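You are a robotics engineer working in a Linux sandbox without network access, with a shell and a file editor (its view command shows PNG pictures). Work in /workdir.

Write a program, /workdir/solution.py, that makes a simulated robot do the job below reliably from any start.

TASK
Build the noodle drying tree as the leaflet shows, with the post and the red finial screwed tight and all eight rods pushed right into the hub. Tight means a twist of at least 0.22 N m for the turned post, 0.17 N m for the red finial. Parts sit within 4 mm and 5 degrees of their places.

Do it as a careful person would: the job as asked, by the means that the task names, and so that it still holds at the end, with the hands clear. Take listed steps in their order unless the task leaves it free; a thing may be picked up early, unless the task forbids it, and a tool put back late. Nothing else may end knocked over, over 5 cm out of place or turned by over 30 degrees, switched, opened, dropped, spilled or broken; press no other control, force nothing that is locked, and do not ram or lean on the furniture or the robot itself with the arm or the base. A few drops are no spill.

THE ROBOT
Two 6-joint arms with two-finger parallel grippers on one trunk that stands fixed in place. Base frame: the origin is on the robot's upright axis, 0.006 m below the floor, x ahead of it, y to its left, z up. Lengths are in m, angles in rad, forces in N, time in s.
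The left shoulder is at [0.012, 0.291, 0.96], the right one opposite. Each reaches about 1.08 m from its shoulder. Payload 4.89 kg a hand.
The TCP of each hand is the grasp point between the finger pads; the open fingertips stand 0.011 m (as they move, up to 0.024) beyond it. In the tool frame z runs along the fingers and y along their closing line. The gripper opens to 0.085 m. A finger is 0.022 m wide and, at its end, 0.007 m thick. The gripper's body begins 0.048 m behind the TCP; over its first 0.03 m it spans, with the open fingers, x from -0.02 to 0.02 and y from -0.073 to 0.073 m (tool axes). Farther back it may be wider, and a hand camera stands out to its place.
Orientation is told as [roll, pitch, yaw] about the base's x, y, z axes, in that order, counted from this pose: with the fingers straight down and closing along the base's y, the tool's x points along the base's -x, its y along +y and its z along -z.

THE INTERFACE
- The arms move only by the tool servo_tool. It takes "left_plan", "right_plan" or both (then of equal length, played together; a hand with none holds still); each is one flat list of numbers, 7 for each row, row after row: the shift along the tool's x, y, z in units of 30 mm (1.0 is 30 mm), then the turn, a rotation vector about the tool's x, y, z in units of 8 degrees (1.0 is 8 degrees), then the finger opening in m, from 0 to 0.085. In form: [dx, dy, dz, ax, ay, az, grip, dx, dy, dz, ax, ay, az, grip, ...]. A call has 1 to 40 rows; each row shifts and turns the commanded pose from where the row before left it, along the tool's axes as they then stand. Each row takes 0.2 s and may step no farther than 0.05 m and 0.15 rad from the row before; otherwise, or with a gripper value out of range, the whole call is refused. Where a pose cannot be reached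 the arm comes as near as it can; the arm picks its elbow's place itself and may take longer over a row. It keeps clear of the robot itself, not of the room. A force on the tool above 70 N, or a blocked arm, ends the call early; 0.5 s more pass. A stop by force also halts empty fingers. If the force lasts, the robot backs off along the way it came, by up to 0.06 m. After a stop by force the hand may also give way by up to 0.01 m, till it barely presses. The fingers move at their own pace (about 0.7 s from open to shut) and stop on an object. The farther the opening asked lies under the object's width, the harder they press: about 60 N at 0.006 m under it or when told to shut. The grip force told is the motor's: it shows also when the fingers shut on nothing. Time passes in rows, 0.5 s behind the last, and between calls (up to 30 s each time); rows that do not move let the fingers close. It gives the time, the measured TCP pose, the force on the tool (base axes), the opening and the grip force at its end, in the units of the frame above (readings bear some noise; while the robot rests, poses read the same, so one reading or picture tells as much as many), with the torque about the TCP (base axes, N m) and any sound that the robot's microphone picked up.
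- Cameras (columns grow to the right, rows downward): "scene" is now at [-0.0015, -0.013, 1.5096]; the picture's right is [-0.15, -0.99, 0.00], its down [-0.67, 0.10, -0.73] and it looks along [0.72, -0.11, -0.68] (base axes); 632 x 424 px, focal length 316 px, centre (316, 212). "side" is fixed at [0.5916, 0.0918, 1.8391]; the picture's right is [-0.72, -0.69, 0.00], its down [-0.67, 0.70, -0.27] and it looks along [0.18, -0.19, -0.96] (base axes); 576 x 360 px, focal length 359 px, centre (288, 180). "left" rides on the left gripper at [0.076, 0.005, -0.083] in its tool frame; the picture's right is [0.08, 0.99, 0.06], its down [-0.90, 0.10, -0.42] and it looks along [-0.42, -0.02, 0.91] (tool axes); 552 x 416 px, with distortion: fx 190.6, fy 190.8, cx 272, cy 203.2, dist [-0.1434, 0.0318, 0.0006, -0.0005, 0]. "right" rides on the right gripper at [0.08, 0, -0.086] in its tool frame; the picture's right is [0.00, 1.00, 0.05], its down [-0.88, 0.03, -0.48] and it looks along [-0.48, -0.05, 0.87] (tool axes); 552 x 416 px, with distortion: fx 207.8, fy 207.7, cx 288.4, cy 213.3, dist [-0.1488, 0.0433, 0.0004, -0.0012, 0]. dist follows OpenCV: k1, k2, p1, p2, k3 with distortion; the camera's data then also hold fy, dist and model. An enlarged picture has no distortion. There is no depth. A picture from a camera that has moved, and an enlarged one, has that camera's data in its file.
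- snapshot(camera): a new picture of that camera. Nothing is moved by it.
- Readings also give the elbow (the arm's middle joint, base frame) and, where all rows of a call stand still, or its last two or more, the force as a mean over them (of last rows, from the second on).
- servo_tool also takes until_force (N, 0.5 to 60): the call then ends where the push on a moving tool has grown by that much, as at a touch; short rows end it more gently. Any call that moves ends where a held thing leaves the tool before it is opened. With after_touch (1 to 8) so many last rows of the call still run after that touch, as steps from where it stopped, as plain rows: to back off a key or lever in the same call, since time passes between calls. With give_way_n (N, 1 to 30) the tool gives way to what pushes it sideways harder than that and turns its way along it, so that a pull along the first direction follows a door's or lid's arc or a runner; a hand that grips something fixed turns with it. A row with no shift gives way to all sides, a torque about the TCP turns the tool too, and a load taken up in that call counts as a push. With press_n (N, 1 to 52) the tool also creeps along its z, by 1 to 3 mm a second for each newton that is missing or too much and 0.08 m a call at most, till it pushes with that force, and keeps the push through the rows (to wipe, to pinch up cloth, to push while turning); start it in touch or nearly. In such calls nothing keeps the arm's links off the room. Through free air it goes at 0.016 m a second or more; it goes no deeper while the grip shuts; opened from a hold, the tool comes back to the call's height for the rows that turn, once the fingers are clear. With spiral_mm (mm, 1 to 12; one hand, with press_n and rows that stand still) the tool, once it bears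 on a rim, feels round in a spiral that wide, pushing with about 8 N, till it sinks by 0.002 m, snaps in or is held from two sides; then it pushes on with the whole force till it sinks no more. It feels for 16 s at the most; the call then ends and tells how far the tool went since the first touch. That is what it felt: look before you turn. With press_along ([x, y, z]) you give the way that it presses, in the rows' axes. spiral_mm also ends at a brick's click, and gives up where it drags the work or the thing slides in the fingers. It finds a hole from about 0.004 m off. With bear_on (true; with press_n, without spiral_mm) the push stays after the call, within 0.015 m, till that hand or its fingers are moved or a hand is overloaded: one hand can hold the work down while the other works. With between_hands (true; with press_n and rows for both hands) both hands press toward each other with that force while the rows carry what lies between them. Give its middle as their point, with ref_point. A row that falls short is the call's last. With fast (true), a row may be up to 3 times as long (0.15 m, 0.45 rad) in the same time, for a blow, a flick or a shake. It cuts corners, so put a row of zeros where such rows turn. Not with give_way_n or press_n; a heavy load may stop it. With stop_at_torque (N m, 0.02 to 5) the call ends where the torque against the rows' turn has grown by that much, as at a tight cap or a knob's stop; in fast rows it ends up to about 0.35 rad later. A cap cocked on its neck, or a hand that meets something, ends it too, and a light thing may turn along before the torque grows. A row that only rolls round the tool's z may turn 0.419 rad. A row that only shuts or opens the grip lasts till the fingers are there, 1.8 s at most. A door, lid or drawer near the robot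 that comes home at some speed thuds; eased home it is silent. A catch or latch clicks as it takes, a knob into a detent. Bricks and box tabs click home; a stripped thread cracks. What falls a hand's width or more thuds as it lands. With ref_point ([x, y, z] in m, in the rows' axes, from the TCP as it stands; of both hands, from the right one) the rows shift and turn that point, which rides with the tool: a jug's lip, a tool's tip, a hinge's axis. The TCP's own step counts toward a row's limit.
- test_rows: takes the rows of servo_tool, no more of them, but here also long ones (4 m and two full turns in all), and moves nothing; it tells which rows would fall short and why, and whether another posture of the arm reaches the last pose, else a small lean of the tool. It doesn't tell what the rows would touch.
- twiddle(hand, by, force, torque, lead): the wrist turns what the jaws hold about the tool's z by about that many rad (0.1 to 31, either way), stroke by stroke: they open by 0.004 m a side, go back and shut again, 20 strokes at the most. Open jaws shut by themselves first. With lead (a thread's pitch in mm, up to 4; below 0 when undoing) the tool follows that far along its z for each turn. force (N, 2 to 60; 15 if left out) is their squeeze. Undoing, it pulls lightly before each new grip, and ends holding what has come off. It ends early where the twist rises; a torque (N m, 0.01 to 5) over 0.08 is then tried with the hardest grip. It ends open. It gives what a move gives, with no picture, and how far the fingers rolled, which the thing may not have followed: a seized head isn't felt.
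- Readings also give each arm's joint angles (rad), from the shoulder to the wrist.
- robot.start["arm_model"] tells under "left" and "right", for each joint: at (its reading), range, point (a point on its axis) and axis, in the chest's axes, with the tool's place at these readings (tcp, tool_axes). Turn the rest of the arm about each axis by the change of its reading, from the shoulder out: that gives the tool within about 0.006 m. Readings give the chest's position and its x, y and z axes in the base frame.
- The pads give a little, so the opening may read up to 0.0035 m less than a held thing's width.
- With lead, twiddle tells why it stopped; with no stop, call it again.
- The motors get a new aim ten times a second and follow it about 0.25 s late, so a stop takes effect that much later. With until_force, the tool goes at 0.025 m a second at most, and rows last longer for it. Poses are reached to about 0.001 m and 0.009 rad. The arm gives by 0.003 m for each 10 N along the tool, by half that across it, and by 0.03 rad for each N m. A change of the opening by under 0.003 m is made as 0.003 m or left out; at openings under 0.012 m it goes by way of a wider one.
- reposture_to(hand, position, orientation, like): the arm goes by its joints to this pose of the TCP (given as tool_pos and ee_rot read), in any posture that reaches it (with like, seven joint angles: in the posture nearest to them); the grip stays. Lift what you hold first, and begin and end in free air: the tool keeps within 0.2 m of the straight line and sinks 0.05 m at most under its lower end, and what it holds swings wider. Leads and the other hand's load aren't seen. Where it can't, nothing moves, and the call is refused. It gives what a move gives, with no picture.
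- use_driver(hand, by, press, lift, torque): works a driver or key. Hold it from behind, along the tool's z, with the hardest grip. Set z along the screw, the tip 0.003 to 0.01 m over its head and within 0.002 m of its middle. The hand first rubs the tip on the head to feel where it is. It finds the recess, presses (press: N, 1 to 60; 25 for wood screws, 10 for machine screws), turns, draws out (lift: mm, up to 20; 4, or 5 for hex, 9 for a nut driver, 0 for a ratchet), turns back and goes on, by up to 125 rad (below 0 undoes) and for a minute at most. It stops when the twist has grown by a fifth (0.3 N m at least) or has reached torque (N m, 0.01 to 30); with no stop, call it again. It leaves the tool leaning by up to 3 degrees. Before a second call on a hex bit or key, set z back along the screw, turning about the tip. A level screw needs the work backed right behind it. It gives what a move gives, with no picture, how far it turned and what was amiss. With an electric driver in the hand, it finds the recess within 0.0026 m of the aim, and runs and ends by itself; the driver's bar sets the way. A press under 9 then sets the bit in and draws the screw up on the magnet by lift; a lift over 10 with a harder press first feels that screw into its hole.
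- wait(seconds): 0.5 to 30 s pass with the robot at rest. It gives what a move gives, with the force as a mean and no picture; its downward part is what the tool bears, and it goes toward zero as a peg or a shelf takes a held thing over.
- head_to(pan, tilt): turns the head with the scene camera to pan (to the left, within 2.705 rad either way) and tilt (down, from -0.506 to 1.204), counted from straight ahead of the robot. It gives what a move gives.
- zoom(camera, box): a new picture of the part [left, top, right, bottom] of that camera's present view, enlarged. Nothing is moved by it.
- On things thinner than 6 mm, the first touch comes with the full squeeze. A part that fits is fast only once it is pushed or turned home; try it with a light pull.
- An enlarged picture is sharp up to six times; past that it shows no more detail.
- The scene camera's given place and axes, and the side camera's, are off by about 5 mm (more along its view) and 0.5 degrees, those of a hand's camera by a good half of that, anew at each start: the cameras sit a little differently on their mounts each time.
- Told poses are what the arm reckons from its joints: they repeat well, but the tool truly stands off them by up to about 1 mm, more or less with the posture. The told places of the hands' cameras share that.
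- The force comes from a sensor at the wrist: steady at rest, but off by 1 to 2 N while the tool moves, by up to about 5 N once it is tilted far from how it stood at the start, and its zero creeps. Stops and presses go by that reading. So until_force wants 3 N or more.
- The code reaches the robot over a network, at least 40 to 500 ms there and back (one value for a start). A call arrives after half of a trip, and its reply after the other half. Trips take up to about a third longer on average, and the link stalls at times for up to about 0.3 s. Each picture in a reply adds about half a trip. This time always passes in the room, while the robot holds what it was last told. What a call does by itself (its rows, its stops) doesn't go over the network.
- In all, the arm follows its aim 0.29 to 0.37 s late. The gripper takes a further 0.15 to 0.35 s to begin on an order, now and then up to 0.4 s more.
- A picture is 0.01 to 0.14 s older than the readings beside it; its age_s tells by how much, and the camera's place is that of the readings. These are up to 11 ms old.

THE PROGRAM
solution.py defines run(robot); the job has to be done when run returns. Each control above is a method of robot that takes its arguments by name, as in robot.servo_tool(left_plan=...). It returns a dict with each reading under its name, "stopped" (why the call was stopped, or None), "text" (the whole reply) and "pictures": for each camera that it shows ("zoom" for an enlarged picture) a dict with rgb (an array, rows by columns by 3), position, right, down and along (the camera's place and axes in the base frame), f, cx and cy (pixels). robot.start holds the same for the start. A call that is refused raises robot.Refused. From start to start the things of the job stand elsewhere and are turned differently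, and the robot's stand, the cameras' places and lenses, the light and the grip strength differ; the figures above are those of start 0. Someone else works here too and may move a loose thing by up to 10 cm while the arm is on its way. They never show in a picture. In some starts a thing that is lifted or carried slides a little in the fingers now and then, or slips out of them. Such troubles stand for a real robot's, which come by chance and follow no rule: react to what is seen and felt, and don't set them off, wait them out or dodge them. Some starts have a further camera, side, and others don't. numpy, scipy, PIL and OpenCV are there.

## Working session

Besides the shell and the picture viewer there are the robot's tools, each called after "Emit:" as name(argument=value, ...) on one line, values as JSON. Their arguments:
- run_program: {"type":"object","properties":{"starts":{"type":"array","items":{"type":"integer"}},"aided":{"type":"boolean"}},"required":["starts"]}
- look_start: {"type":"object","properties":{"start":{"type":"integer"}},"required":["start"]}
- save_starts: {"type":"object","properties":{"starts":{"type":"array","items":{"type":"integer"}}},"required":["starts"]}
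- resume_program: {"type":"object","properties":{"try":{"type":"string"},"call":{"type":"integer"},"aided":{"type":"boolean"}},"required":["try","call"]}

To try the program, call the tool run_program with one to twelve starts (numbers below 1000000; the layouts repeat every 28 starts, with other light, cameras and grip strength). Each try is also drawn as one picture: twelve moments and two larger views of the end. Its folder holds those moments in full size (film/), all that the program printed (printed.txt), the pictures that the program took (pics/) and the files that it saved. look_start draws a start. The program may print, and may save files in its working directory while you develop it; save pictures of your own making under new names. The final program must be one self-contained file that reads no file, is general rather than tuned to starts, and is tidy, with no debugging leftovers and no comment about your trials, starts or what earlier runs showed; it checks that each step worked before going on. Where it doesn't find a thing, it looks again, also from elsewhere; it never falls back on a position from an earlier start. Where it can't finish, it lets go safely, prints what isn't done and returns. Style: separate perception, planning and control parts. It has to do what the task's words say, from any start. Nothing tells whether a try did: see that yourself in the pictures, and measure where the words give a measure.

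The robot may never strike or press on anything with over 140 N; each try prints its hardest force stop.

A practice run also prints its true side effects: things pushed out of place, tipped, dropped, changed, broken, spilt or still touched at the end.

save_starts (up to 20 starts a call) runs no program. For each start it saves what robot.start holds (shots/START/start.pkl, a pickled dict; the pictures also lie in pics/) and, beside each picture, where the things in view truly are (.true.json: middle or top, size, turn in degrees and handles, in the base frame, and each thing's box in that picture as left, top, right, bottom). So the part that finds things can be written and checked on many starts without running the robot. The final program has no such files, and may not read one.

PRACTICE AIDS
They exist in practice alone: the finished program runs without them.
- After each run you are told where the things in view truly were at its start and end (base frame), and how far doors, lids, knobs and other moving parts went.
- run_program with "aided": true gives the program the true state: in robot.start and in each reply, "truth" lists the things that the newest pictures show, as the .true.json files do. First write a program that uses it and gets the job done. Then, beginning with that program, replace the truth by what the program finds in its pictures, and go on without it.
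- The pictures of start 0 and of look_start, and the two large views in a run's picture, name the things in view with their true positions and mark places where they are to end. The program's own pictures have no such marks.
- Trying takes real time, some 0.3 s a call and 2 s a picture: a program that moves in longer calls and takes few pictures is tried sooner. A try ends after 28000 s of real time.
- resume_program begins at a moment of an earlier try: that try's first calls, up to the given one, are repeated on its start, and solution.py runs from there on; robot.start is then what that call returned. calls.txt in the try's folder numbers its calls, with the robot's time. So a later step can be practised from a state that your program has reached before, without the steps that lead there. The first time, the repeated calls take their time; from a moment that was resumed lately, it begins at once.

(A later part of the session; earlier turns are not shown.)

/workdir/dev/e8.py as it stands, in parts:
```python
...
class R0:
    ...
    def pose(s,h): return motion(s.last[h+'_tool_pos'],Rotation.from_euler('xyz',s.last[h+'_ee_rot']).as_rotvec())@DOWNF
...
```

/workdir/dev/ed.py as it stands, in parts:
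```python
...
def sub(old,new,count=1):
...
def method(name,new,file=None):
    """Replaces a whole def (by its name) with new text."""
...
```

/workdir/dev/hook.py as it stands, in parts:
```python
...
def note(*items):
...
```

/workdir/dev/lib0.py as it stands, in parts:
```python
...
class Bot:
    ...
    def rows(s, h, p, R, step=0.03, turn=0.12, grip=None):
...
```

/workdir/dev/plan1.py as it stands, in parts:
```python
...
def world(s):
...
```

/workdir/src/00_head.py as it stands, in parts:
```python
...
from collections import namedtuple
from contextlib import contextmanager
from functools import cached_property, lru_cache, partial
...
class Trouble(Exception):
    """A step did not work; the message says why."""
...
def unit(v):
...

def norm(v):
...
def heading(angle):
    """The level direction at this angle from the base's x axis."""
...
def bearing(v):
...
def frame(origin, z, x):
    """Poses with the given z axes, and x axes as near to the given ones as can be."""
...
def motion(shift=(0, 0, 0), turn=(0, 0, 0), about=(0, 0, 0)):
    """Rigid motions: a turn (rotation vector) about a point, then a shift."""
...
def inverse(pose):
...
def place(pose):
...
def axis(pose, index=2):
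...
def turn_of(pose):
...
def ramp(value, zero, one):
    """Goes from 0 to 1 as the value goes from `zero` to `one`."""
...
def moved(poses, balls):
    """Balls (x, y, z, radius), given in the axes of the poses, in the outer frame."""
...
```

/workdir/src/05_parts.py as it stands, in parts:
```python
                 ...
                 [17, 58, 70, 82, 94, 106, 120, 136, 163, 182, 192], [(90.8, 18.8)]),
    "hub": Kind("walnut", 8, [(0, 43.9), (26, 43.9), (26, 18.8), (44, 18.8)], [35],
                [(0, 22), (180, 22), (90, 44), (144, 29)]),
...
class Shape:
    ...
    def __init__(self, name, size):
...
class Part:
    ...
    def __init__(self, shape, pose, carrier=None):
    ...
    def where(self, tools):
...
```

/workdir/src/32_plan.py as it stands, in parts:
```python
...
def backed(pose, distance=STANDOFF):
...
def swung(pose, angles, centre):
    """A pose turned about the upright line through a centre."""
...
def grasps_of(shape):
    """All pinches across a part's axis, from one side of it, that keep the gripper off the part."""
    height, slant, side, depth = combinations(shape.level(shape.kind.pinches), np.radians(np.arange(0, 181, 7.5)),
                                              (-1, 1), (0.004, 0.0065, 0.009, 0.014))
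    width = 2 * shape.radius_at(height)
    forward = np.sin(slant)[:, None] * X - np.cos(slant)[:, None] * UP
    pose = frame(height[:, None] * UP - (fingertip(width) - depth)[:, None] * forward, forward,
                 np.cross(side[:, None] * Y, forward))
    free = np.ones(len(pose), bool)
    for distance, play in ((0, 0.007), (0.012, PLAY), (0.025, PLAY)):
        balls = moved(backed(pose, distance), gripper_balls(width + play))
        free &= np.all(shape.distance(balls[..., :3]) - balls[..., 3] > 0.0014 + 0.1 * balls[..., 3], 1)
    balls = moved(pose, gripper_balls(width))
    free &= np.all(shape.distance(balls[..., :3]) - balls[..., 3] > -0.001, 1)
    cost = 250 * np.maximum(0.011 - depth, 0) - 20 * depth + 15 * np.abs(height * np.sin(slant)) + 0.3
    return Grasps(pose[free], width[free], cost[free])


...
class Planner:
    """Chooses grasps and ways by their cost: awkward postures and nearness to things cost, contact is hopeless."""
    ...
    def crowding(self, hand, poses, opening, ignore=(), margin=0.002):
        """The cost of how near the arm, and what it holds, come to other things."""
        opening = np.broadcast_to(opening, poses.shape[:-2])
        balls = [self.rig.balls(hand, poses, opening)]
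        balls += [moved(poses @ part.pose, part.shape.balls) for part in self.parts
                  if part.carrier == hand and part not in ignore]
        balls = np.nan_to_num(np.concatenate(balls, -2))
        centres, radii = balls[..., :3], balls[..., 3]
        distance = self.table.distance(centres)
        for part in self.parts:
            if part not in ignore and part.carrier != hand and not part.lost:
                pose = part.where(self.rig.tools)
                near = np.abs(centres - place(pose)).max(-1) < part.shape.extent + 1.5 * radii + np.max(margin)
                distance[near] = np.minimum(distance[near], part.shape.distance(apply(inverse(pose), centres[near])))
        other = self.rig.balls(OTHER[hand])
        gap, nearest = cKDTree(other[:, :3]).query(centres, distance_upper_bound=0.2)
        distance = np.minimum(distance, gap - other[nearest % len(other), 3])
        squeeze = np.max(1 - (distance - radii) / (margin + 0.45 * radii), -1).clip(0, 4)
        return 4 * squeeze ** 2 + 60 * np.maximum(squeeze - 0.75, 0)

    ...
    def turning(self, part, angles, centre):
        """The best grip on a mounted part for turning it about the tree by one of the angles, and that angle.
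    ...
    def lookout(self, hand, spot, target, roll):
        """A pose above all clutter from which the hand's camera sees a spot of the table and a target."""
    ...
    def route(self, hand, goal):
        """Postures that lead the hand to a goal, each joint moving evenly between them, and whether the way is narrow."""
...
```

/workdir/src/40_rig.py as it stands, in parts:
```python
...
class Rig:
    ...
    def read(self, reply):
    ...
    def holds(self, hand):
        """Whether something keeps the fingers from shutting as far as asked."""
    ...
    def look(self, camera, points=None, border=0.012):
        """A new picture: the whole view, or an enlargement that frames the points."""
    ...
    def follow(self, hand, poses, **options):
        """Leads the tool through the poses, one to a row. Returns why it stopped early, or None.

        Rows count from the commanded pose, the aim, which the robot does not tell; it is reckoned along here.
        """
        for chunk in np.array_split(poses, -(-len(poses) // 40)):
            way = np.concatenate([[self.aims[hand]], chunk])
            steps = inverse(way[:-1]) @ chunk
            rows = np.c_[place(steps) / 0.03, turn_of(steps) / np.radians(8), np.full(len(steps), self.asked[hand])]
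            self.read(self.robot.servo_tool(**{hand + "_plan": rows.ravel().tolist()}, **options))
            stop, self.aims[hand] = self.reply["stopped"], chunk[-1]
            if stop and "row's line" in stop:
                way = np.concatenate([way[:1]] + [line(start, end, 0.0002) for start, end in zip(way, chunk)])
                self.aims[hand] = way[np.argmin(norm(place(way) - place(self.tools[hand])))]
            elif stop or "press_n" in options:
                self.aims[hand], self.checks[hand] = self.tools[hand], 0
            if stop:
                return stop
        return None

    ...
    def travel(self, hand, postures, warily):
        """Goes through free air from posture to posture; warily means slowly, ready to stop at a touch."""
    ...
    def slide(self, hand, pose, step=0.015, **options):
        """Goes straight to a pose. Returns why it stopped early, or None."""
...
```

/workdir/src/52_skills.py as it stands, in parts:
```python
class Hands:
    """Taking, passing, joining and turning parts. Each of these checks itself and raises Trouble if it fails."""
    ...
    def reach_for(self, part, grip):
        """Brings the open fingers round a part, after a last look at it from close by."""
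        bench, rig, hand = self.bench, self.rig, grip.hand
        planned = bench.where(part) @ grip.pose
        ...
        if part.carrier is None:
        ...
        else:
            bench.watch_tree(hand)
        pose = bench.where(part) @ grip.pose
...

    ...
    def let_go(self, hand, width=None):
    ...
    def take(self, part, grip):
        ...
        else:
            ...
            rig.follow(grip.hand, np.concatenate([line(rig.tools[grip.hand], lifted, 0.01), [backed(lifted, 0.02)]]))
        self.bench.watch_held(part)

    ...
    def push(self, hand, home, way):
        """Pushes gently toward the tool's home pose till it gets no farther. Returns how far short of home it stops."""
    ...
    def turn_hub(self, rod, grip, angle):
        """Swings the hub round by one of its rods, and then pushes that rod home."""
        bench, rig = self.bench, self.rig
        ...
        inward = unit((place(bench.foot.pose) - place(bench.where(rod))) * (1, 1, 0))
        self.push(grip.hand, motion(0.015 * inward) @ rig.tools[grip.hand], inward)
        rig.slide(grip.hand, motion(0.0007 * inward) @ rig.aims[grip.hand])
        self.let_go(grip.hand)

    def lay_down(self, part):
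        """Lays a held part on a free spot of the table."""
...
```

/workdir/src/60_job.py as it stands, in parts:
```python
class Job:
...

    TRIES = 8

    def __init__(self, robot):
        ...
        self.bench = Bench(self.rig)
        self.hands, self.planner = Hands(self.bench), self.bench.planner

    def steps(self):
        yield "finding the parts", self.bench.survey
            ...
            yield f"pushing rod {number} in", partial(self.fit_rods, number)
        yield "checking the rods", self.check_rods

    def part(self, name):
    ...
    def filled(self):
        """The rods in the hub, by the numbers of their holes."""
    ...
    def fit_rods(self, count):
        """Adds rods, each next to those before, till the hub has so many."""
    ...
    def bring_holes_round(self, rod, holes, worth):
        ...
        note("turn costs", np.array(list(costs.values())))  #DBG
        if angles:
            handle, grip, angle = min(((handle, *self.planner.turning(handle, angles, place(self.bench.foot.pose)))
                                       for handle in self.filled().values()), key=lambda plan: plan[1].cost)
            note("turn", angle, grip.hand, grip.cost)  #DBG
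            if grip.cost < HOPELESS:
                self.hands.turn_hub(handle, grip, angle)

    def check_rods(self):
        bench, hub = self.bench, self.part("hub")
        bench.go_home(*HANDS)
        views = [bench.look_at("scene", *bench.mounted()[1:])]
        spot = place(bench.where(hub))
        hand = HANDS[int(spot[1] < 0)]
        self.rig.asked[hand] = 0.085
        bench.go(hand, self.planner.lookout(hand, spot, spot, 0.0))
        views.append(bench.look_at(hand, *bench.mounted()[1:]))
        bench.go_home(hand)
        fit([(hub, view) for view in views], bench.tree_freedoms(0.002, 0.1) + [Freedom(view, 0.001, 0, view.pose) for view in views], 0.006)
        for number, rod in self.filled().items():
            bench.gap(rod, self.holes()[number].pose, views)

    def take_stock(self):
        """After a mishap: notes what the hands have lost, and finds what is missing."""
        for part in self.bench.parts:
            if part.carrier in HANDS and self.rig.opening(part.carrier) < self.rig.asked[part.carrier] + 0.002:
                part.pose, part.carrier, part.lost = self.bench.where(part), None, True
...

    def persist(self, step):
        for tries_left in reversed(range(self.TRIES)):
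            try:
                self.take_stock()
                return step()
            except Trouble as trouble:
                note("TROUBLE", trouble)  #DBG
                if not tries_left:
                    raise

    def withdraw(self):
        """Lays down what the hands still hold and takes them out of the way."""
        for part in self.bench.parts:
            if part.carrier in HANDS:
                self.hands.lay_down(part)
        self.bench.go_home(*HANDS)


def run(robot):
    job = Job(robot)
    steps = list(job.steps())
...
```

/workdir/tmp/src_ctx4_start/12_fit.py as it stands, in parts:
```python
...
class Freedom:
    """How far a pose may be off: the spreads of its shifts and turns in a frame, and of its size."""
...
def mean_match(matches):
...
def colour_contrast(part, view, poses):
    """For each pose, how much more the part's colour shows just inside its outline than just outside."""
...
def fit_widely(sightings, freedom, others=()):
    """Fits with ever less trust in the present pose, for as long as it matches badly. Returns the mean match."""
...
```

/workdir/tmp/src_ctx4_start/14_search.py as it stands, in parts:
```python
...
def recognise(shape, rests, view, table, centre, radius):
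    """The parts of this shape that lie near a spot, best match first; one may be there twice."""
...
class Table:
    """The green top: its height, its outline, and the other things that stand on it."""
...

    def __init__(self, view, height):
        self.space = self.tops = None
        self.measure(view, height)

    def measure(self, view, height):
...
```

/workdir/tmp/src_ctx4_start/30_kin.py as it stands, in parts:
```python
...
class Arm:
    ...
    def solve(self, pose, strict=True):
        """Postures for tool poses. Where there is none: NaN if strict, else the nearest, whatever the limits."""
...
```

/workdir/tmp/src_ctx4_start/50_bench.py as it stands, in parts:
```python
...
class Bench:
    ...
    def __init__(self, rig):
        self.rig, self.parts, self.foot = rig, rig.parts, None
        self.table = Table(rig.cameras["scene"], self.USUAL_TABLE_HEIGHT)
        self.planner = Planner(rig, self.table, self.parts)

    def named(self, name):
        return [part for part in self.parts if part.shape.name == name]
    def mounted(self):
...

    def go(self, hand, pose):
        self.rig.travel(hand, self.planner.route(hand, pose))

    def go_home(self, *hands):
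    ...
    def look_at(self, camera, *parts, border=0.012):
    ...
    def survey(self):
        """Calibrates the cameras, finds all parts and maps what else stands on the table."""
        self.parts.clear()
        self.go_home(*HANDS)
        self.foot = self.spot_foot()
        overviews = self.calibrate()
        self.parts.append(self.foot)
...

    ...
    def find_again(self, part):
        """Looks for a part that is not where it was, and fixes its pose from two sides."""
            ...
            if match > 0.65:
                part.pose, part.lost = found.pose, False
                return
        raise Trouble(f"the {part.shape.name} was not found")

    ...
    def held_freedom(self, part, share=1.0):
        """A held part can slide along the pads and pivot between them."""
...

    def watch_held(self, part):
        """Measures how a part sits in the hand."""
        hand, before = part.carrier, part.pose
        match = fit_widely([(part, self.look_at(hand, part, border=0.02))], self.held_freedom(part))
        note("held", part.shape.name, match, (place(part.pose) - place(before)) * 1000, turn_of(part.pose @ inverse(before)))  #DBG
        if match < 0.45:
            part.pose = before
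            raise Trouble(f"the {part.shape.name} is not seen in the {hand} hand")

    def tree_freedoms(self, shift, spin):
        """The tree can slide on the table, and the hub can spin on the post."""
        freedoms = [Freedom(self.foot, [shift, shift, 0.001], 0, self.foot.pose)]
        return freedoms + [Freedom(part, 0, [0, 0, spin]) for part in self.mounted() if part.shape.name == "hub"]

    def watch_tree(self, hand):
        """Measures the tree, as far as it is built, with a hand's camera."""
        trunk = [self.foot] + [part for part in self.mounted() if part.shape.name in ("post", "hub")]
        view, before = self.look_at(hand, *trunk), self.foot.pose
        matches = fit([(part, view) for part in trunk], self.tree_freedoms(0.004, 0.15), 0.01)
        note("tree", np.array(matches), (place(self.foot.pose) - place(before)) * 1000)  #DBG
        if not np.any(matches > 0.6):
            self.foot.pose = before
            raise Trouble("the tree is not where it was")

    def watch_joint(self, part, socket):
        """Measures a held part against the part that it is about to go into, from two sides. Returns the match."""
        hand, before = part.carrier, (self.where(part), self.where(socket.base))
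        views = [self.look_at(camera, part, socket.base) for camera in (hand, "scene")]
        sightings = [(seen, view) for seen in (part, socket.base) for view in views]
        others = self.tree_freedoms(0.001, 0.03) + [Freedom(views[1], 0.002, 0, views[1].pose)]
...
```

```bash
cd /workdir && cat > tmp/t.py <<'E'
import sys; sys.path.insert(0,'dev'); sys.argv=['x']
exec(open('dev/plan1.py').read().split('for s in map')[0])
j=world(36); P=j.planner; hub=j.part('hub'); print(hub.shape.size,[(p.shape.name,place(p.pose)) for p in j.bench.parts[:4]], j.rig.arms['left'].base, j.bench.table.pose[:3,3], j.bench.table.half)
for h in HANDS:
  out=unit((place(hub.pose)-j.rig.arms[h].base)*(1,1,0)); print(h,norm((place(hub.pose)-j.rig.arms[h].base)[:2]))
  for t in range(30,91,8):
    row=[]
    for a in (-40,-20,0,20,40):
        d=heading(bearing(out)+np.radians(a)); z=np.sin(np.radians(t))*d-np.cos(np.radians(t))*UP
        T=frame(place(hub.pose)+.014*UP-z*.014,z,UP); row.append(j.rig.arms[h].solve(T)[2])
    print(t,np.round(row,2))
G=grasps_of(hub.shape); print(sorted(set((int(round(np.degrees(np.arccos(-p[2,2])))),round(c,2)) for p,c in zip(G.pose,G.cost))))
E
python3 tmp/t.py; ls shots | head -40 | tr '\n' ' '; cat truths.py | head -20
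```

```text
1.0519614726343527 [('foot', array([0.8633, 0.0517, 0.7504])), ('post', array([1.0719, 0.2504, 0.7537])), ('hub', array([ 1.0459, -0.0288,  0.7561])), ('finial', array([ 0.9614, -0.0922,  0.749 ]))] [0.06   0.42   0.9598] [1.0239 0.069  0.7342] [0.3294 0.6915]
left 1.0832238576878015
30 [nan nan nan nan nan]
38 [nan nan nan nan nan]
46 [nan nan nan nan nan]
54 [nan nan nan nan nan]
62 [nan nan nan nan nan]
70 [nan nan nan nan nan]
78 [nan nan nan nan nan]
86 [nan nan nan nan nan]
right 1.0606252520719008
30 [nan nan nan nan nan]
38 [nan nan nan nan nan]
46 [nan 0.2 nan 0.3 nan]
54 [ nan 0.31  nan 0.4   nan]
62 [ nan  nan  nan 0.39  nan]
70 [ nan  nan  nan 0.25  nan]
78 [nan nan nan nan nan]
86 [nan nan nan nan nan]
[(0, np.float64(1.3)), (0, np.float64(1.97)), (8, np.float64(1.32)), (8, np.float64(2.0)), (15, np.float64(1.35)), (15, np.float64(2.02)), (23, np.float64(2.05)), (30, np.float64(2.07)), (38, np.float64(2.09))]
0 1 10 11 13 14 15 16 17 18 19 2 3 4 5 6 7 8 9 import json,glob,pickle,sys
def truth(s):
    T={}
    for f in glob.glob(f'shots/{s}/pics/*.true.json'):
        for t in json.load(open(f))['things']:
            T[(t['name'],tuple(t['centre']))]=t
    return list(T.values())
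if __name__=='__main__':
  for s in map(int,sys.argv[1:]):
    try: st=pickle.load(open(f'shots/{s}/start.pkl','rb'))
    except Exception as e: continue
    print('START',s,list(st['pictures']),st['left_tool_pos'],st['right_tool_pos'],st['head pan, tilt'])
    T=truth(s)
    for t in sorted(T,key=lambda t:(t['name'],t['centre'][1])):
        if t['name']!='drying rod': print('   ',t['name'][:12],t['centre'],t['size'],t['yaw'],t['tilt'],t['foot_top_z'])
    R=[t for t in sorted(T,key=lambda t:t['centre'][1]) if t['name']=='drying rod']
    if R: print('    rods',R[0]['size'],R[0]['centre'][2],[(t['centre'][0],t['centre'][1],int(t['yaw'])) for t in R])
```

View /workdir/runs/013_start36/pics/000_scene.png

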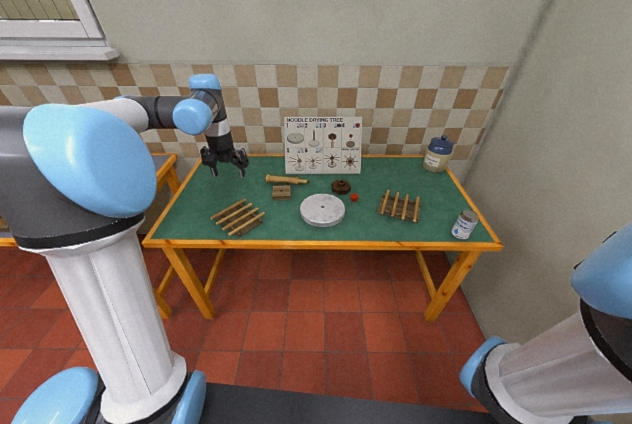

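```bash
cd /workdir && python3 - <<'E'
import sys; sys.path.insert(0,'dev')
from ed import *
sub('(44, 18.8)], [35],','(44, 18.8)], [35, 38.5, 41.5],')
sub('''    cost = 250 * np.maximum(0.011 - depth, 0) - 20 * depth + 15 * np.abs(height * np.sin(slant)) + 0.3
''','''    cost = (2.75 * ramp(depth, 0.011, 0) + 0.3 * ramp(depth, 0.015, 0) + 3 * ramp(shape.half - height, 0.009, 0)
            + 15 * np.abs(height * np.sin(slant)))
''')
sub('self.rig.travel(hand, self.planner.route(hand, pose))','self.rig.travel(hand, *self.planner.route(hand, pose))')
sub('''                part.pose, part.lost = found.pose, False
                return
        raise Trouble''','''                part.pose, part.carrier, part.lost = found.pose, None, False
                return
        part.lost = part.carrier is None  # a mounted part that lies nowhere else is still on the tree
        raise Trouble''')
sub('''            hand = HANDS[int(spot[1] < 0)]
            if first''','''            hand = self.free_hand(spot)
            if first''')
sub('''    def go(self, hand, pose):''','''    def held(self):
        return [part for part in self.parts if part.carrier in HANDS]

    def free_hand(self, spot):
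        """The hand on a spot's side, unless that one holds something."""
        hand = HANDS[int(spot[1] < 0)]
        return OTHER[hand] if any(part.carrier == hand for part in self.held()) else hand

    def go(self, hand, pose):''')
method('watch_held','''
    def watch_held(self, part):
        """Measures how a part sits in the hand."""
        hand, before = part.carrier, part.pose
        for share in (1, 3):
            view = self.look_at(hand, part, border=0.02 * share)
            match = fit_widely([(part, view)], self.held_freedom(part, share))
            note("held", part.shape.name, match, (place(part.pose) - place(before)) * 1000, turn_of(part.pose @ inverse(before)))  #DBG
            if match > 0.45 and self.rig.holds(hand):
                return
            part.pose = before
        raise Trouble(f"the {part.shape.name} is not seen in the {hand} hand")
''')
method('watch_tree','''
    def watch_tree(self, hand):
        """Measures the tree, as far as it is built, with a hand's camera. Lifts the hand clear if it has moved."""
        trunk = [self.foot] + [part for part in self.mounted() if part.shape.name in ("post", "hub")]
        view, before = self.look_at(hand, *trunk), self.foot.pose
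        freedoms = self.tree_freedoms(0.004, 0.15)
        matches = fit([(part, view) for part in trunk], freedoms, 0.01)
        note("tree", np.array(matches), (place(self.foot.pose) - place(before)) * 1000)  #DBG
        if not np.any(matches > 0.6) or norm(place(self.foot.pose) - place(before)) > 0.012:
            for freedom in freedoms:
                freedom.set(np.zeros(7))
            self.tree_in_doubt = True
            self.rig.slide(hand, backed(motion(0.06 * UP) @ self.rig.tools[hand]), until_force=6)
            raise Trouble("the tree is not where it was")
''')
sub('''        self.planner = Planner(rig, self.table, self.parts)
''','''        self.planner = Planner(rig, self.table, self.parts)
        self.tree_in_doubt = False
''')
method('gap','''
    def inspect_tree(self):
        """Finds the tree anew, from the head and from above. Returns how far each mounted part stands out."""
        self.go_home(*HANDS)
        self.find_foot()
        tree, spot = [self.foot] + self.mounted(), place(self.foot.pose) + 0.15 * UP
        hand, views = self.free_hand(spot), [self.look_at("scene", *tree)]
        self.rig.asked[hand] = 0.085
        self.go(hand, self.planner.lookout(hand, spot, spot, 0.0))
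        views.append(self.look_at(hand, *tree))
        hubs = [part for part in tree if part.shape.name == "hub"]
        for hub in hubs:
            self.find_spin(hub, self.rig.look(hand))
        self.go_home(hand)
        freedoms = self.tree_freedoms(0.003, 0.1) + [Freedom(view, 0.001, 0, view.pose) for view in views]
        matches = fit([(part, view) for part in [self.foot] + hubs for view in views], freedoms, 0.008)
        note("inspect", matches, place(self.foot.pose))  #DBG
        if mean_match(matches) < 0.5:
            raise Trouble("the tree was not found")
        self.tree_in_doubt = False
        return {part: self.gap(part, views) for part in self.mounted()}

    def find_foot(self):
        """Looks round the foot's last place for it."""
        foot, view = self.foot, self.look_at("scene", self.foot, border=0.13)
        view.parts = ()
        for found in recognise(foot.shape, foot.shape.kind.rests, view, self.table, place(foot.pose), 0.15)[:1]:
            foot.pose = motion((place(found.pose) - place(foot.pose)) * (1, 1, 0)) @ foot.pose

    def find_spin(self, hub, view):
        """Finds roughly how far the hub has spun, from the colour of its rods as seen from above."""
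        angles = np.radians(np.arange(-180, 180, 1.5))
        score = sum(colour_contrast(rod, view, swung(self.where(rod), angles, place(self.foot.pose)))
                    for rod in self.named("rod") if rod.carrier is hub)
        hub.pose = swung(hub.pose, angles[np.argmax(score - 0.2 * np.abs(angles))], np.zeros(3))

    def gap(self, part, views):
        """Measures how far a mounted part stands out of its seat, and marks it as lost if it is not to be seen."""
        tilt, before = 0.04 if part.shape.name == "rod" else 0.002, part.pose
        freedom = Freedom(part, [0.0003, 0.0003, 0.005], [tilt, tilt, 0], part.seat @ motion(-part.shape.half * UP))
        match = fit_widely([(part, view) for view in views], freedom)
        gap = (place(part.pose) - place(part.seat)) @ axis(part.seat)
        note("gap", part.shape.name, match, gap * 1000, axis(self.where(part))[2])  #DBG
        part.lost = match < 0.35
        if part.lost or part.shape.name != "rod":
            part.pose = before
        return gap
''')
method('check_rods','''
    def check_rods(self):
        """Looks the tree over, and pushes home each rod that has crept out."""
        self.fit_rods(8)
        for _ in range(8):
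            gaps = self.bench.inspect_tree()
            if any(rod.lost for rod in self.bench.named("rod")):
                raise Trouble("a rod is not seen in the hub")
            rod = max(self.bench.named("rod"), key=lambda rod: gaps[rod] - self.home_gaps.get(rod, 0))
            if gaps[rod] - self.home_gaps.get(rod, 0) < 0.0022:
                return
            grip, angle = self.planner.turning(rod, [0.0], place(self.bench.foot.pose))
            if grip.cost > HOPELESS / 2:
                self.turn_hub(np.radians([90, -90, 135, -135, 45]))
            else:
                self.home_gaps[rod] = gaps[rod] - self.hands.turn_hub(rod, grip, angle) - 0.001
        raise Trouble("the rods do not stay home")
''')
sub('''        if angles:
            handle, grip, angle = min(((handle, *self.planner.turning(handle, angles, place(self.bench.foot.pose)))
                                       for handle in self.filled().values()), key=lambda plan: plan[1].cost)
            note("turn", angle, grip.hand, grip.cost)  #DBG
            if grip.cost < HOPELESS:
                self.hands.turn_hub(handle, grip, angle)
''','''        if angles:
            self.turn_hub(angles)

    def turn_hub(self, angles):
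        """Turns the hub by one of the angles, if one of its rods is in reach for that."""
        handle, grip, angle = min(((handle, *self.planner.turning(handle, angles, place(self.bench.foot.pose)))
                                   for handle in self.filled().values()), key=lambda plan: plan[1].cost)
        note("turn", angle, grip.hand, grip.cost)  #DBG
        if grip.cost < HOPELESS:
            self.hands.turn_hub(handle, grip, angle)
''')
sub('''        self.hands, self.planner = Hands(self.bench), self.bench.planner
''','''        self.hands, self.planner = Hands(self.bench), self.bench.planner
        self.home_gaps = {}  # how far a rod seems to stand out when it has been felt to be home
''')
sub('''"""Swings the hub round by one of its rods, and then pushes that rod home."""''','''"""Swings the hub round by one of its rods, then pushes that rod home. Returns how far it went in."""''')
sub('''        self.push(grip.hand, motion(0.015 * inward) @ rig.tools[grip.hand], inward)
        rig.slide(grip.hand, motion(0.0007 * inward) @ rig.aims[grip.hand])
        self.let_go(grip.hand)
''','''        short = self.push(grip.hand, motion(0.015 * inward) @ rig.tools[grip.hand], inward)
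        rig.slide(grip.hand, motion(0.0007 * inward) @ rig.aims[grip.hand])
        self.let_go(grip.hand)
        rod.pose = rod.seat
        return 0.015 - short
''')
method('take_stock','''
    def take_stock(self, failures):
        """Notes what the hands have lost and finds what is missing; the more has failed, the more thoroughly."""
        bench = self.bench
        for part in bench.held():
            if not self.rig.holds(part.carrier):
                part.pose, part.carrier, part.lost = bench.where(part), None, True
                bench.tree_in_doubt = True
            elif failures == self.TRIES // 2:
                self.hands.lay_down(part)
                part.lost = True
        if bench.foot and (bench.tree_in_doubt or failures % 3 == 2):
            bench.inspect_tree()
        for part in bench.parts:
            if part.lost:
                bench.find_again(part)
''')
method('persist','''
    def persist(self, step):
        self.planner.shunned.clear()
        for failures in range(self.TRIES):
            try:
                self.take_stock(failures)
                return step()
            except Trouble as trouble:
                note("TROUBLE", trouble)  #DBG
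                if failures == self.TRIES - 1:
                    raise
''')
sub('TRIES = 8','TRIES = 12')
method('withdraw','''
    def withdraw(self):
        """Lays down what the hands still hold and takes them out of the way, as far as that can be done."""
        for hand in HANDS * 3:
            with suppress(Trouble):
                for part in self.bench.held():
                    if part.carrier == hand and self.rig.holds(hand):
                        self.hands.lay_down(part)
                self.bench.go_home(hand)
''')
sub('from contextlib import contextmanager','from contextlib import contextmanager, suppress')
sub('''        self.space = self.tops = None
        self.measure(view, height)
''','''        self.height, self.space, self.tops = height, None, None
        self.pose, self.half, self.grid = motion((1.0, 0, height)), np.array([0.5, 1.0]), None
''')
sub('def __init__(self, view, height):','def __init__(self, height):')
sub('Table(rig.cameras["scene"], self.USUAL_TABLE_HEIGHT)','Table(self.USUAL_TABLE_HEIGHT)')
sub('''        self.parts.clear()
        self.go_home(*HANDS)
''','''        self.parts.clear()
        self.table.measure(self.rig.cameras["scene"], self.table.height)
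        self.go_home(*HANDS)
''')
sub('''            self.read(self.robot.servo_tool(**{hand + "_plan": rows.ravel().tolist()}, **options))
''','''            try:
                self.read(self.robot.servo_tool(**{hand + "_plan": rows.ravel().tolist()}, **options))
            except self.robot.Refused as refusal:
                raise Trouble(f"a move of the {hand} hand was refused: {refusal}") from refusal
''')
sub('if bench.foot and (bench.tree_in_doubt','if bench.table.space is not None and (bench.tree_in_doubt')
E
python3 dev/plan1.py 36 43; cat build.sh; ./build.sh; python3 -m pyflakes solution.py 2>&1 | head
```

```text
36 | post l 15.8 t30 z59 HO 4.1 mount 2.9 t37 scr l 3.7 -2.2 t7 | hub r 6.9 t44 z52 mount 1.6 t44 | finial r 2.3 t22 z31 mount 1.3 t22 scr l 4.3 -1.5 t14 | rod l 0.5 t0 z89 mount -0.1 t0 4
43 | post l 4.7 t38 z90 mount 3.4 t52 scr l 0.6 -5.0 t0 | hub l 3.6 t29 z51 mount 1.2 t29 | finial l 1.5 t14 z26 mount 0.8 t14 scr l 0.0 -5.0 t0 | rod l 0.4 t7 z86 mount -0.3 t7 2
# ./build.sh -> dev build with recorder;  ./build.sh final -> clean file
cd /workdir
if [ "$1" = final ]; then cat src/*.py | grep -v '#DBG$' > solution.py; else cat src/*.py dev/hook.py > solution.py; fi
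python3 -m py_compile solution.py && wc -l solution.py
1995 solution.py
python3.13: No module named pyflakes
```

```bash
cd /workdir && python3 - <<'E'
import sys; sys.path.insert(0,'dev')
from ed import *
sub('if part not in ignore and part.carrier != hand and not part.lost:','if part not in ignore and part.carrier != hand and (part.carrier or not part.lost):')
E
./build.sh; df -h /workdir | tail -1; du -sh runs
```

```text
1995 solution.py
/dev/vda        252G  3.3G   78G   4% /
1.5G	runs
```

Emit:
run_program(starts=[29,36,39,45,47,7,2,4], aided=true)

```text
start 29: the program ran to its end; ended at 1020 s after 413 calls; force stops 0; side effects: none; picture: runs/019_start29/film.png
truly, at the start (base frame, m): marble foot middle [0.706, 0.196, 0.755], turned 71.0 degrees; eight-sided hub middle [0.916, -0.033, 0.762], turned 154.0 degrees; drying rod middle [0.867, 0.487, 0.764], turned 121.0 degrees; drying rod middle [0.889, 0.45, 0.764], turned 121.0 degrees; drying rod middle [0.91, 0.415, 0.764], turned 121.0 degrees; drying rod middle [0.932, 0.378, 0.764], turned -59.0 degrees; drying rod middle [0.758, -0.226, 0.764], turned 78.0 degrees; drying rod middle [0.749, -0.268, 0.764], turned 78.0 degrees; drying rod middle [0.741, -0.308, 0.764], turned 78.0 degrees; drying rod middle [0.732, -0.35, 0.764], turned 78.0 degrees; turned post middle [0.97, 0.189, 0.758], turned 121.0 degrees; red finial middle [0.817, 0.015, 0.755], turned 125.0 degrees; post block middle [0.899, 0.255, 0.752], turned 94.0 degrees; rod rest middle [0.745, -0.288, 0.753], turned -102.0 degrees; rod rest middle [0.899, 0.433, 0.753], turned -59.0 degrees
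truly, at the end (base frame, m): marble foot middle [0.706, 0.196, 0.755], turned 70.0 degrees; eight-sided hub middle [0.705, 0.196, 0.943], turned 177.0 degrees; drying rod middle [0.631, 0.127, 0.932], turned -47.0 degrees; drying rod middle [0.636, 0.271, 0.932], turned -136.0 degrees; drying rod middle [0.71, 0.298, 0.932], turned 177.0 degrees; drying rod middle [0.774, 0.121, 0.932], turned -137.0 degrees; drying rod middle [0.781, 0.263, 0.932], turned 132.0 degrees; drying rod middle [0.807, 0.192, 0.932], turned 88.0 degrees; drying rod middle [0.604, 0.2, 0.932], turned -93.0 degrees; drying rod middle [0.7, 0.094, 0.932], turned -3.0 degrees; turned post middle [0.706, 0.196, 0.867], turned 69.0 degrees; red finial middle [0.706, 0.196, 0.979], turned -87.0 degrees
The noodle drying tree is built.
calls 413 cpu 33

start 36: the program ran to its end; ended at 1628 s after 663 calls; force stops 0; side effects: none; picture: runs/019_start36/film.png
truly, at the start (base frame, m): marble foot middle [0.864, 0.052, 0.75], turned -84.0 degrees; eight-sided hub middle [1.045, -0.028, 0.758], turned -123.0 degrees; drying rod middle [0.82, 0.466, 0.76], turned 52.0 degrees; drying rod middle [0.792, 0.43, 0.76], turned 52.0 degrees; drying rod middle [0.763, 0.393, 0.76], turned 52.0 degrees; drying rod middle [0.736, 0.358, 0.76], turned 52.0 degrees; drying rod middle [0.936, -0.232, 0.76], turned 74.0 degrees; drying rod middle [0.923, -0.276, 0.76], turned 74.0 degrees; drying rod middle [0.911, -0.319, 0.76], turned 74.0 degrees; drying rod middle [0.898, -0.365, 0.76], turned 74.0 degrees; turned post middle [1.071, 0.25, 0.754], turned -91.0 degrees; red finial middle [0.961, -0.092, 0.75], turned 168.0 degrees; rod rest middle [0.778, 0.412, 0.748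], turned -128.0 degrees; post block middle [0.972, 0.26, 0.747], turned -80.0 degrees; tonic water can middle [0.779, -0.523, 0.792], turned -152.0 degrees
truly, at the end (base frame, m): marble foot middle [0.864, 0.052, 0.75], turned -84.0 degrees; eight-sided hub middle [0.865, 0.052, 0.953], turned 120.0 degrees; drying rod middle [0.958, 0.109, 0.94], turned 122.0 degrees; drying rod middle [0.893, 0.158, 0.941], turned -15.0 degrees; drying rod middle [0.758, 0.079, 0.941], turned -104.0 degrees; drying rod middle [0.81, 0.147, 0.941], turned 30.0 degrees; drying rod middle [0.769, -0.002, 0.941], turned -61.0 degrees; drying rod middle [0.922, -0.041, 0.941], turned -149.0 degrees; drying rod middle [0.839, -0.055, 0.941], turned -13.0 degrees; drying rod middle [0.97, 0.023, 0.941], turned 76.0 degrees; turned post middle [0.864, 0.052, 0.871], turned 11.0 degrees; red finial middle [0.864, 0.052, 0.992], turned -175.0 degrees
The noodle drying tree is built.
[490] TROUBLE the tree is not where it was
[500] TROUBLE the tree is not where it was
[510] TROUBLE the tree is not where it was
[535] TROUBLE the rod did not go in
[539] TROUBLE the tree is not where it was
[549] TROUBLE the tree is not where it was
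calls 663 cpu 66

start 39: the program ran to its end; ended at 1533 s after 622 calls; force stops 0; side effects: none; picture: runs/019_start39/film.png
truly, at the start (base frame, m): marble foot middle [0.914, -0.233, 0.761], turned -115.0 degrees; eight-sided hub middle [0.945, -0.395, 0.769], turned -59.0 degrees; drying rod middle [0.922, 0.204, 0.77], turned 74.0 degrees; drying rod middle [0.91, 0.161, 0.77], turned 74.0 degrees; drying rod middle [0.898, 0.121, 0.77], turned 74.0 degrees; drying rod middle [0.885, 0.076, 0.77], turned 74.0 degrees; drying rod middle [0.77, -0.524, 0.77], turned 65.0 degrees; drying rod middle [0.752, -0.564, 0.77], turned 65.0 degrees; drying rod middle [0.733, -0.605, 0.77], turned 65.0 degrees; drying rod middle [0.715, -0.645, 0.77], turned -115.0 degrees; turned post middle [1.05, -0.083, 0.765], turned 80.0 degrees; red finial middle [0.736, -0.24, 0.761], turned -90.0 degrees; tonic water can middle [0.599, -0.432, 0.804], turned -39.0 degrees; rod rest middle [0.743, -0.583, 0.759], turned -115.0 degrees; rod rest middle [0.904, 0.141, 0.759], turned -106.0 degrees; post block middle [0.951, -0.037, 0.787], turned -61.0 degrees
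truly, at the end (base frame, m): marble foot middle [0.914, -0.232, 0.761], turned -116.0 degrees; eight-sided hub middle [0.914, -0.232, 0.956], turned 3.0 degrees; drying rod middle [0.809, -0.239, 0.944], turned -86.0 degrees; drying rod middle [0.836, -0.162, 0.944], turned 47.0 degrees; drying rod middle [0.845, -0.312, 0.944], turned -40.0 degrees; drying rod middle [0.922, -0.338, 0.944], turned 6.0 degrees; drying rod middle [0.993, -0.303, 0.944], turned 47.0 degrees; drying rod middle [0.911, -0.127, 0.944], turned -179.0 degrees; drying rod middle [0.984, -0.153, 0.944], turned 139.0 degrees; drying rod middle [1.02, -0.229, 0.944], turned -89.0 degrees; turned post middle [0.914, -0.232, 0.877], turned -25.0 degrees; red finial middle [0.914, -0.232, 0.993], turned -120.0 degrees; tonic water can middle [0.599, -0.432, 0.804], turned -39.0 degrees
The noodle drying tree is built.
[51] TROUBLE the post is not where it was
[403] TROUBLE the rod has moved
[477] TROUBLE the rod has moved
[480] TROUBLE the rod has moved
[518] TROUBLE the right hand was stopped on its way: stopped in row 8 (right hand): the force on the tool changed by as much as was asked; the command
[522] TROUBLE the right hand was stopped on its way: stopped in row 8 (right hand): the force on the tool changed by as much as was asked; the command
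calls 622 cpu 62

start 45: the program ran to its end; ended at 1029 s after 398 calls; force stops 0; side effects: none; picture: runs/019_start45/film.png
truly, at the start (base frame, m): marble foot middle [0.76, 0.262, 0.754], turned 16.0 degrees; eight-sided hub middle [0.95, 0.092, 0.761], turned 63.0 degrees; drying rod middle [0.777, 0.623, 0.763], turned 91.0 degrees; drying rod middle [0.778, 0.578, 0.763], turned 91.0 degrees; drying rod middle [0.779, 0.533, 0.763], turned 91.0 degrees; drying rod middle [0.779, 0.488, 0.763], turned 91.0 degrees; drying rod middle [0.714, -0.13, 0.763], turned 91.0 degrees; drying rod middle [0.73, -0.157, 0.763], turned 91.0 degrees; drying rod middle [0.731, -0.202, 0.763], turned 91.0 degrees; drying rod middle [0.731, -0.247, 0.763], turned 91.0 degrees; turned post middle [0.938, 0.271, 0.758], turned 39.0 degrees; red finial middle [0.788, 0.11, 0.754], turned -74.0 degrees; rod rest middle [0.778, 0.557, 0.752], turned -89.0 degrees; rod rest middle [0.73, -0.178, 0.752], turned -89.0 degrees; potato masher middle [0.951, 0.53, 0.873], turned -164.0 degrees; post block middle [0.933, 0.37, 0.751], turned -89.0 degrees
truly, at the end (base frame, m): marble foot middle [0.76, 0.262, 0.754], turned 16.0 degrees; eight-sided hub middle [0.761, 0.262, 0.951], turned 149.0 degrees; drying rod middle [0.865, 0.287, 0.939], turned 104.0 degrees; drying rod middle [0.669, 0.317, 0.939], turned -120.0 degrees; drying rod middle [0.735, 0.366, 0.939], turned -165.0 degrees; drying rod middle [0.814, 0.355, 0.939], turned 151.0 degrees; drying rod middle [0.707, 0.171, 0.939], turned -31.0 degrees; drying rod middle [0.657, 0.237, 0.939], turned -75.0 degrees; drying rod middle [0.788, 0.159, 0.939], turned 16.0 degrees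; drying rod middle [0.852, 0.208, 0.94], turned 60.0 degrees; turned post middle [0.76, 0.262, 0.871], turned -88.0 degrees; red finial middle [0.76, 0.262, 0.989], turned -113.0 degrees
The noodle drying tree is built.
calls 398 cpu 32

start 47: the program ran to its end; ended at 1208 s after 462 calls; force stops 0; side effects: none; picture: runs/019_start47/film.png
truly, at the start (base frame, m): marble foot middle [0.818, 0.103, 0.752], turned -4.0 degrees; eight-sided hub middle [0.96, -0.063, 0.759], turned -33.0 degrees; drying rod middle [0.802, 0.47, 0.761], turned 71.0 degrees; drying rod middle [0.787, 0.425, 0.761], turned 71.0 degrees; drying rod middle [0.771, 0.381, 0.761], turned 71.0 degrees; drying rod middle [0.756, 0.336, 0.761], turned 71.0 degrees; drying rod middle [0.797, -0.189, 0.761], turned 115.0 degrees; drying rod middle [0.817, -0.232, 0.761], turned 115.0 degrees; drying rod middle [0.836, -0.275, 0.761], turned 115.0 degrees; drying rod middle [0.856, -0.318, 0.761], turned 115.0 degrees; turned post middle [0.979, 0.173, 0.756], turned -111.0 degrees; red finial middle [0.795, -0.117, 0.752], turned 119.0 degrees; rod rest middle [0.826, -0.253, 0.749], turned -65.0 degrees; rod rest middle [0.779, 0.404, 0.749], turned -109.0 degrees
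truly, at the end (base frame, m): marble foot middle [0.818, 0.103, 0.752], turned -4.0 degrees; eight-sided hub middle [0.818, 0.103, 0.958], turned -14.0 degrees; drying rod middle [0.913, 0.162, 0.945], turned 124.0 degrees; drying rod middle [0.844, 0.212, 0.945], turned 167.0 degrees; drying rod middle [0.759, 0.198, 0.945], turned -148.0 degrees; drying rod middle [0.722, 0.045, 0.945], turned -58.0 degrees; drying rod middle [0.791, -0.005, 0.945], turned -14.0 degrees; drying rod middle [0.708, 0.128, 0.945], turned -102.0 degrees; drying rod middle [0.876, 0.008, 0.945], turned 31.0 degrees; drying rod middle [0.927, 0.078, 0.946], turned 77.0 degrees; turned post middle [0.818, 0.103, 0.874], turned -126.0 degrees; red finial middle [0.818, 0.103, 0.997], turned -25.0 degrees
The noodle drying tree is built.
[128] TROUBLE the hub is not seen in the right hand
calls 462 cpu 39

start 7: the program ran to its end; ended at 1222 s after 462 calls; force stops 0; side effects: none; picture: runs/019_start7/film.png
truly, at the start (base frame, m): marble foot middle [0.735, 0.192, 0.747], turned -83.0 degrees; eight-sided hub middle [0.9, -0.022, 0.754], turned 36.0 degrees; drying rod middle [0.731, 0.472, 0.756], turned 54.0 degrees; drying rod middle [0.707, 0.439, 0.756], turned 54.0 degrees; drying rod middle [0.68, 0.401, 0.756], turned 54.0 degrees; drying rod middle [0.656, 0.368, 0.756], turned 54.0 degrees; drying rod middle [0.731, -0.122, 0.756], turned -86.0 degrees; drying rod middle [0.733, -0.166, 0.756], turned 94.0 degrees; drying rod middle [0.736, -0.209, 0.756], turned 94.0 degrees; drying rod middle [0.739, -0.253, 0.756], turned -86.0 degrees; turned post middle [0.91, 0.481, 0.751], turned 110.0 degrees; red finial middle [0.745, 0.062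, 0.747], turned 67.0 degrees; rod rest middle [0.734, -0.186, 0.745], turned -86.0 degrees; rod rest middle [0.694, 0.42, 0.745], turned -126.0 degrees; chick peas tin middle [0.545, 0.607, 0.786], turned 25.0 degrees; post block middle [0.864, 0.394, 0.744], turned -22.0 degrees
truly, at the end (base frame, m): marble foot middle [0.734, 0.192, 0.747], turned -84.0 degrees; eight-sided hub middle [0.734, 0.193, 0.937], turned 88.0 degrees; drying rod middle [0.803, 0.116, 0.926], turned -138.0 degrees; drying rod middle [0.837, 0.187, 0.926], turned -93.0 degrees; drying rod middle [0.737, 0.296, 0.926], turned -2.0 degrees; drying rod middle [0.663, 0.268, 0.926], turned 44.0 degrees; drying rod middle [0.811, 0.261, 0.926], turned 132.0 degrees; drying rod middle [0.73, 0.09, 0.926], turned -2.0 degrees; drying rod middle [0.658, 0.124, 0.926], turned -48.0 degrees; drying rod middle [0.631, 0.199, 0.926], turned 86.0 degrees; turned post middle [0.734, 0.192, 0.86], turned 37.0 degrees; red finial middle [0.734, 0.192, 0.974], turned 128.0 degrees
The noodle drying tree is built.
[162] TROUBLE the left hand was stopped on its way: stopped in row 15 (left hand): the force on the tool changed by as much as was asked; the commande
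[167] TROUBLE the fingers met something beside the finial
calls 462 cpu 42

start 2: the program ran to its end; ended at 1079 s after 501 calls; force stops 0; side effects: none; picture: runs/019_start2/film.png
truly, at the start (base frame, m): marble foot middle [0.757, 0.001, 0.755], turned 163.0 degrees; eight-sided hub middle [0.988, -0.148, 0.761], turned -156.0 degrees; drying rod middle [0.93, 0.425, 0.763], turned 49.0 degrees; drying rod middle [0.903, 0.394, 0.763], turned 49.0 degrees; drying rod middle [0.876, 0.363, 0.763], turned 49.0 degrees; drying rod middle [0.849, 0.332, 0.763], turned 49.0 degrees; drying rod middle [0.848, -0.34, 0.763], turned 126.0 degrees; drying rod middle [0.872, -0.373, 0.763], turned 126.0 degrees; drying rod middle [0.895, -0.405, 0.763], turned 126.0 degrees; drying rod middle [0.92, -0.44, 0.763], turned 126.0 degrees; turned post middle [1.021, 0.07, 0.758], turned 64.0 degrees; red finial middle [0.784, -0.178, 0.755], turned 27.0 degrees; chilli sauce bottle middle [0.632, -0.384, 0.826], turned 68.0 degrees; rod rest middle [0.884, -0.389, 0.753], turned -54.0 degrees
truly, at the end (base frame, m): marble foot middle [0.755, 0.001, 0.755], turned 158.0 degrees; eight-sided hub middle [0.756, 0.001, 0.934], turned -175.0 degrees; drying rod middle [0.819, 0.075, 0.923], turned 140.0 degrees; drying rod middle [0.749, 0.098, 0.923], turned 3.0 degrees; drying rod middle [0.659, -0.008, 0.923], turned 95.0 degrees; drying rod middle [0.694, -0.075, 0.923], turned -38.0 degrees; drying rod middle [0.763, -0.096, 0.923], turned -177.0 degrees; drying rod middle [0.831, -0.061, 0.923], turned -129.0 degrees; drying rod middle [0.682, 0.064, 0.923], turned 50.0 degrees; drying rod middle [0.852, 0.01, 0.923], turned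 95.0 degrees; turned post middle [0.755, 0.001, 0.861], turned -97.0 degrees; red finial middle [0.755, 0.001, 0.969], turned 101.0 degrees; chilli sauce bottle middle [0.632, -0.384, 0.826], turned 68.0 degrees
The noodle drying tree is built.
calls 501 cpu 36

start 4: the program ran to its end; ended at 817 s after 403 calls; force stops 0; side effects: none; picture: runs/019_start4/film.png
truly, at the start (base frame, m): marble foot middle [0.723, 0.13, 0.762], turned 128.0 degrees; eight-sided hub middle [0.973, -0.061, 0.768], turned -86.0 degrees; drying rod middle [0.783, 0.43, 0.77], turned 109.0 degrees; drying rod middle [0.796, 0.391, 0.77], turned 109.0 degrees; drying rod middle [0.81, 0.352, 0.77], turned 109.0 degrees; drying rod middle [0.824, 0.313, 0.77], turned 109.0 degrees; drying rod middle [0.838, -0.241, 0.77], turned 71.0 degrees; drying rod middle [0.824, -0.28, 0.77], turned 71.0 degrees; drying rod middle [0.811, -0.319, 0.77], turned 71.0 degrees; drying rod middle [0.798, -0.358, 0.77], turned 71.0 degrees; turned post middle [0.96, 0.208, 0.765], turned -99.0 degrees; red finial middle [0.719, -0.071, 0.762], turned 20.0 degrees; potato masher middle [0.636, 0.515, 0.882], turned -72.0 degrees; rod rest middle [0.803, 0.373, 0.759], turned -71.0 degrees; post block middle [0.891, 0.177, 0.759], turned -77.0 degrees; rod rest middle [0.818, -0.299, 0.759], turned -109.0 degrees
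truly, at the end (base frame, m): marble foot middle [0.724, 0.132, 0.762], turned 125.0 degrees; eight-sided hub middle [0.724, 0.132, 0.942], turned -38.0 degrees; drying rod middle [0.711, 0.229, 0.931], turned -172.0 degrees; drying rod middle [0.647, 0.192, 0.931], turned -127.0 degrees; drying rod middle [0.786, 0.208, 0.931], turned 141.0 degrees; drying rod middle [0.822, 0.142, 0.931], turned 96.0 degrees; drying rod middle [0.628, 0.119, 0.932], turned -82.0 degrees; drying rod middle [0.666, 0.054, 0.931], turned -35.0 degrees; drying rod middle [0.803, 0.074, 0.931], turned 54.0 degrees; drying rod middle [0.737, 0.035, 0.931], turned 8.0 degrees; turned post middle [0.724, 0.132, 0.869], turned -31.0 degrees; red finial middle [0.724, 0.132, 0.976], turned -136.0 degrees; potato masher middle [0.636, 0.515, 0.882], turned -72.0 degrees
The noodle drying tree is built.
calls 403 cpu 33
```

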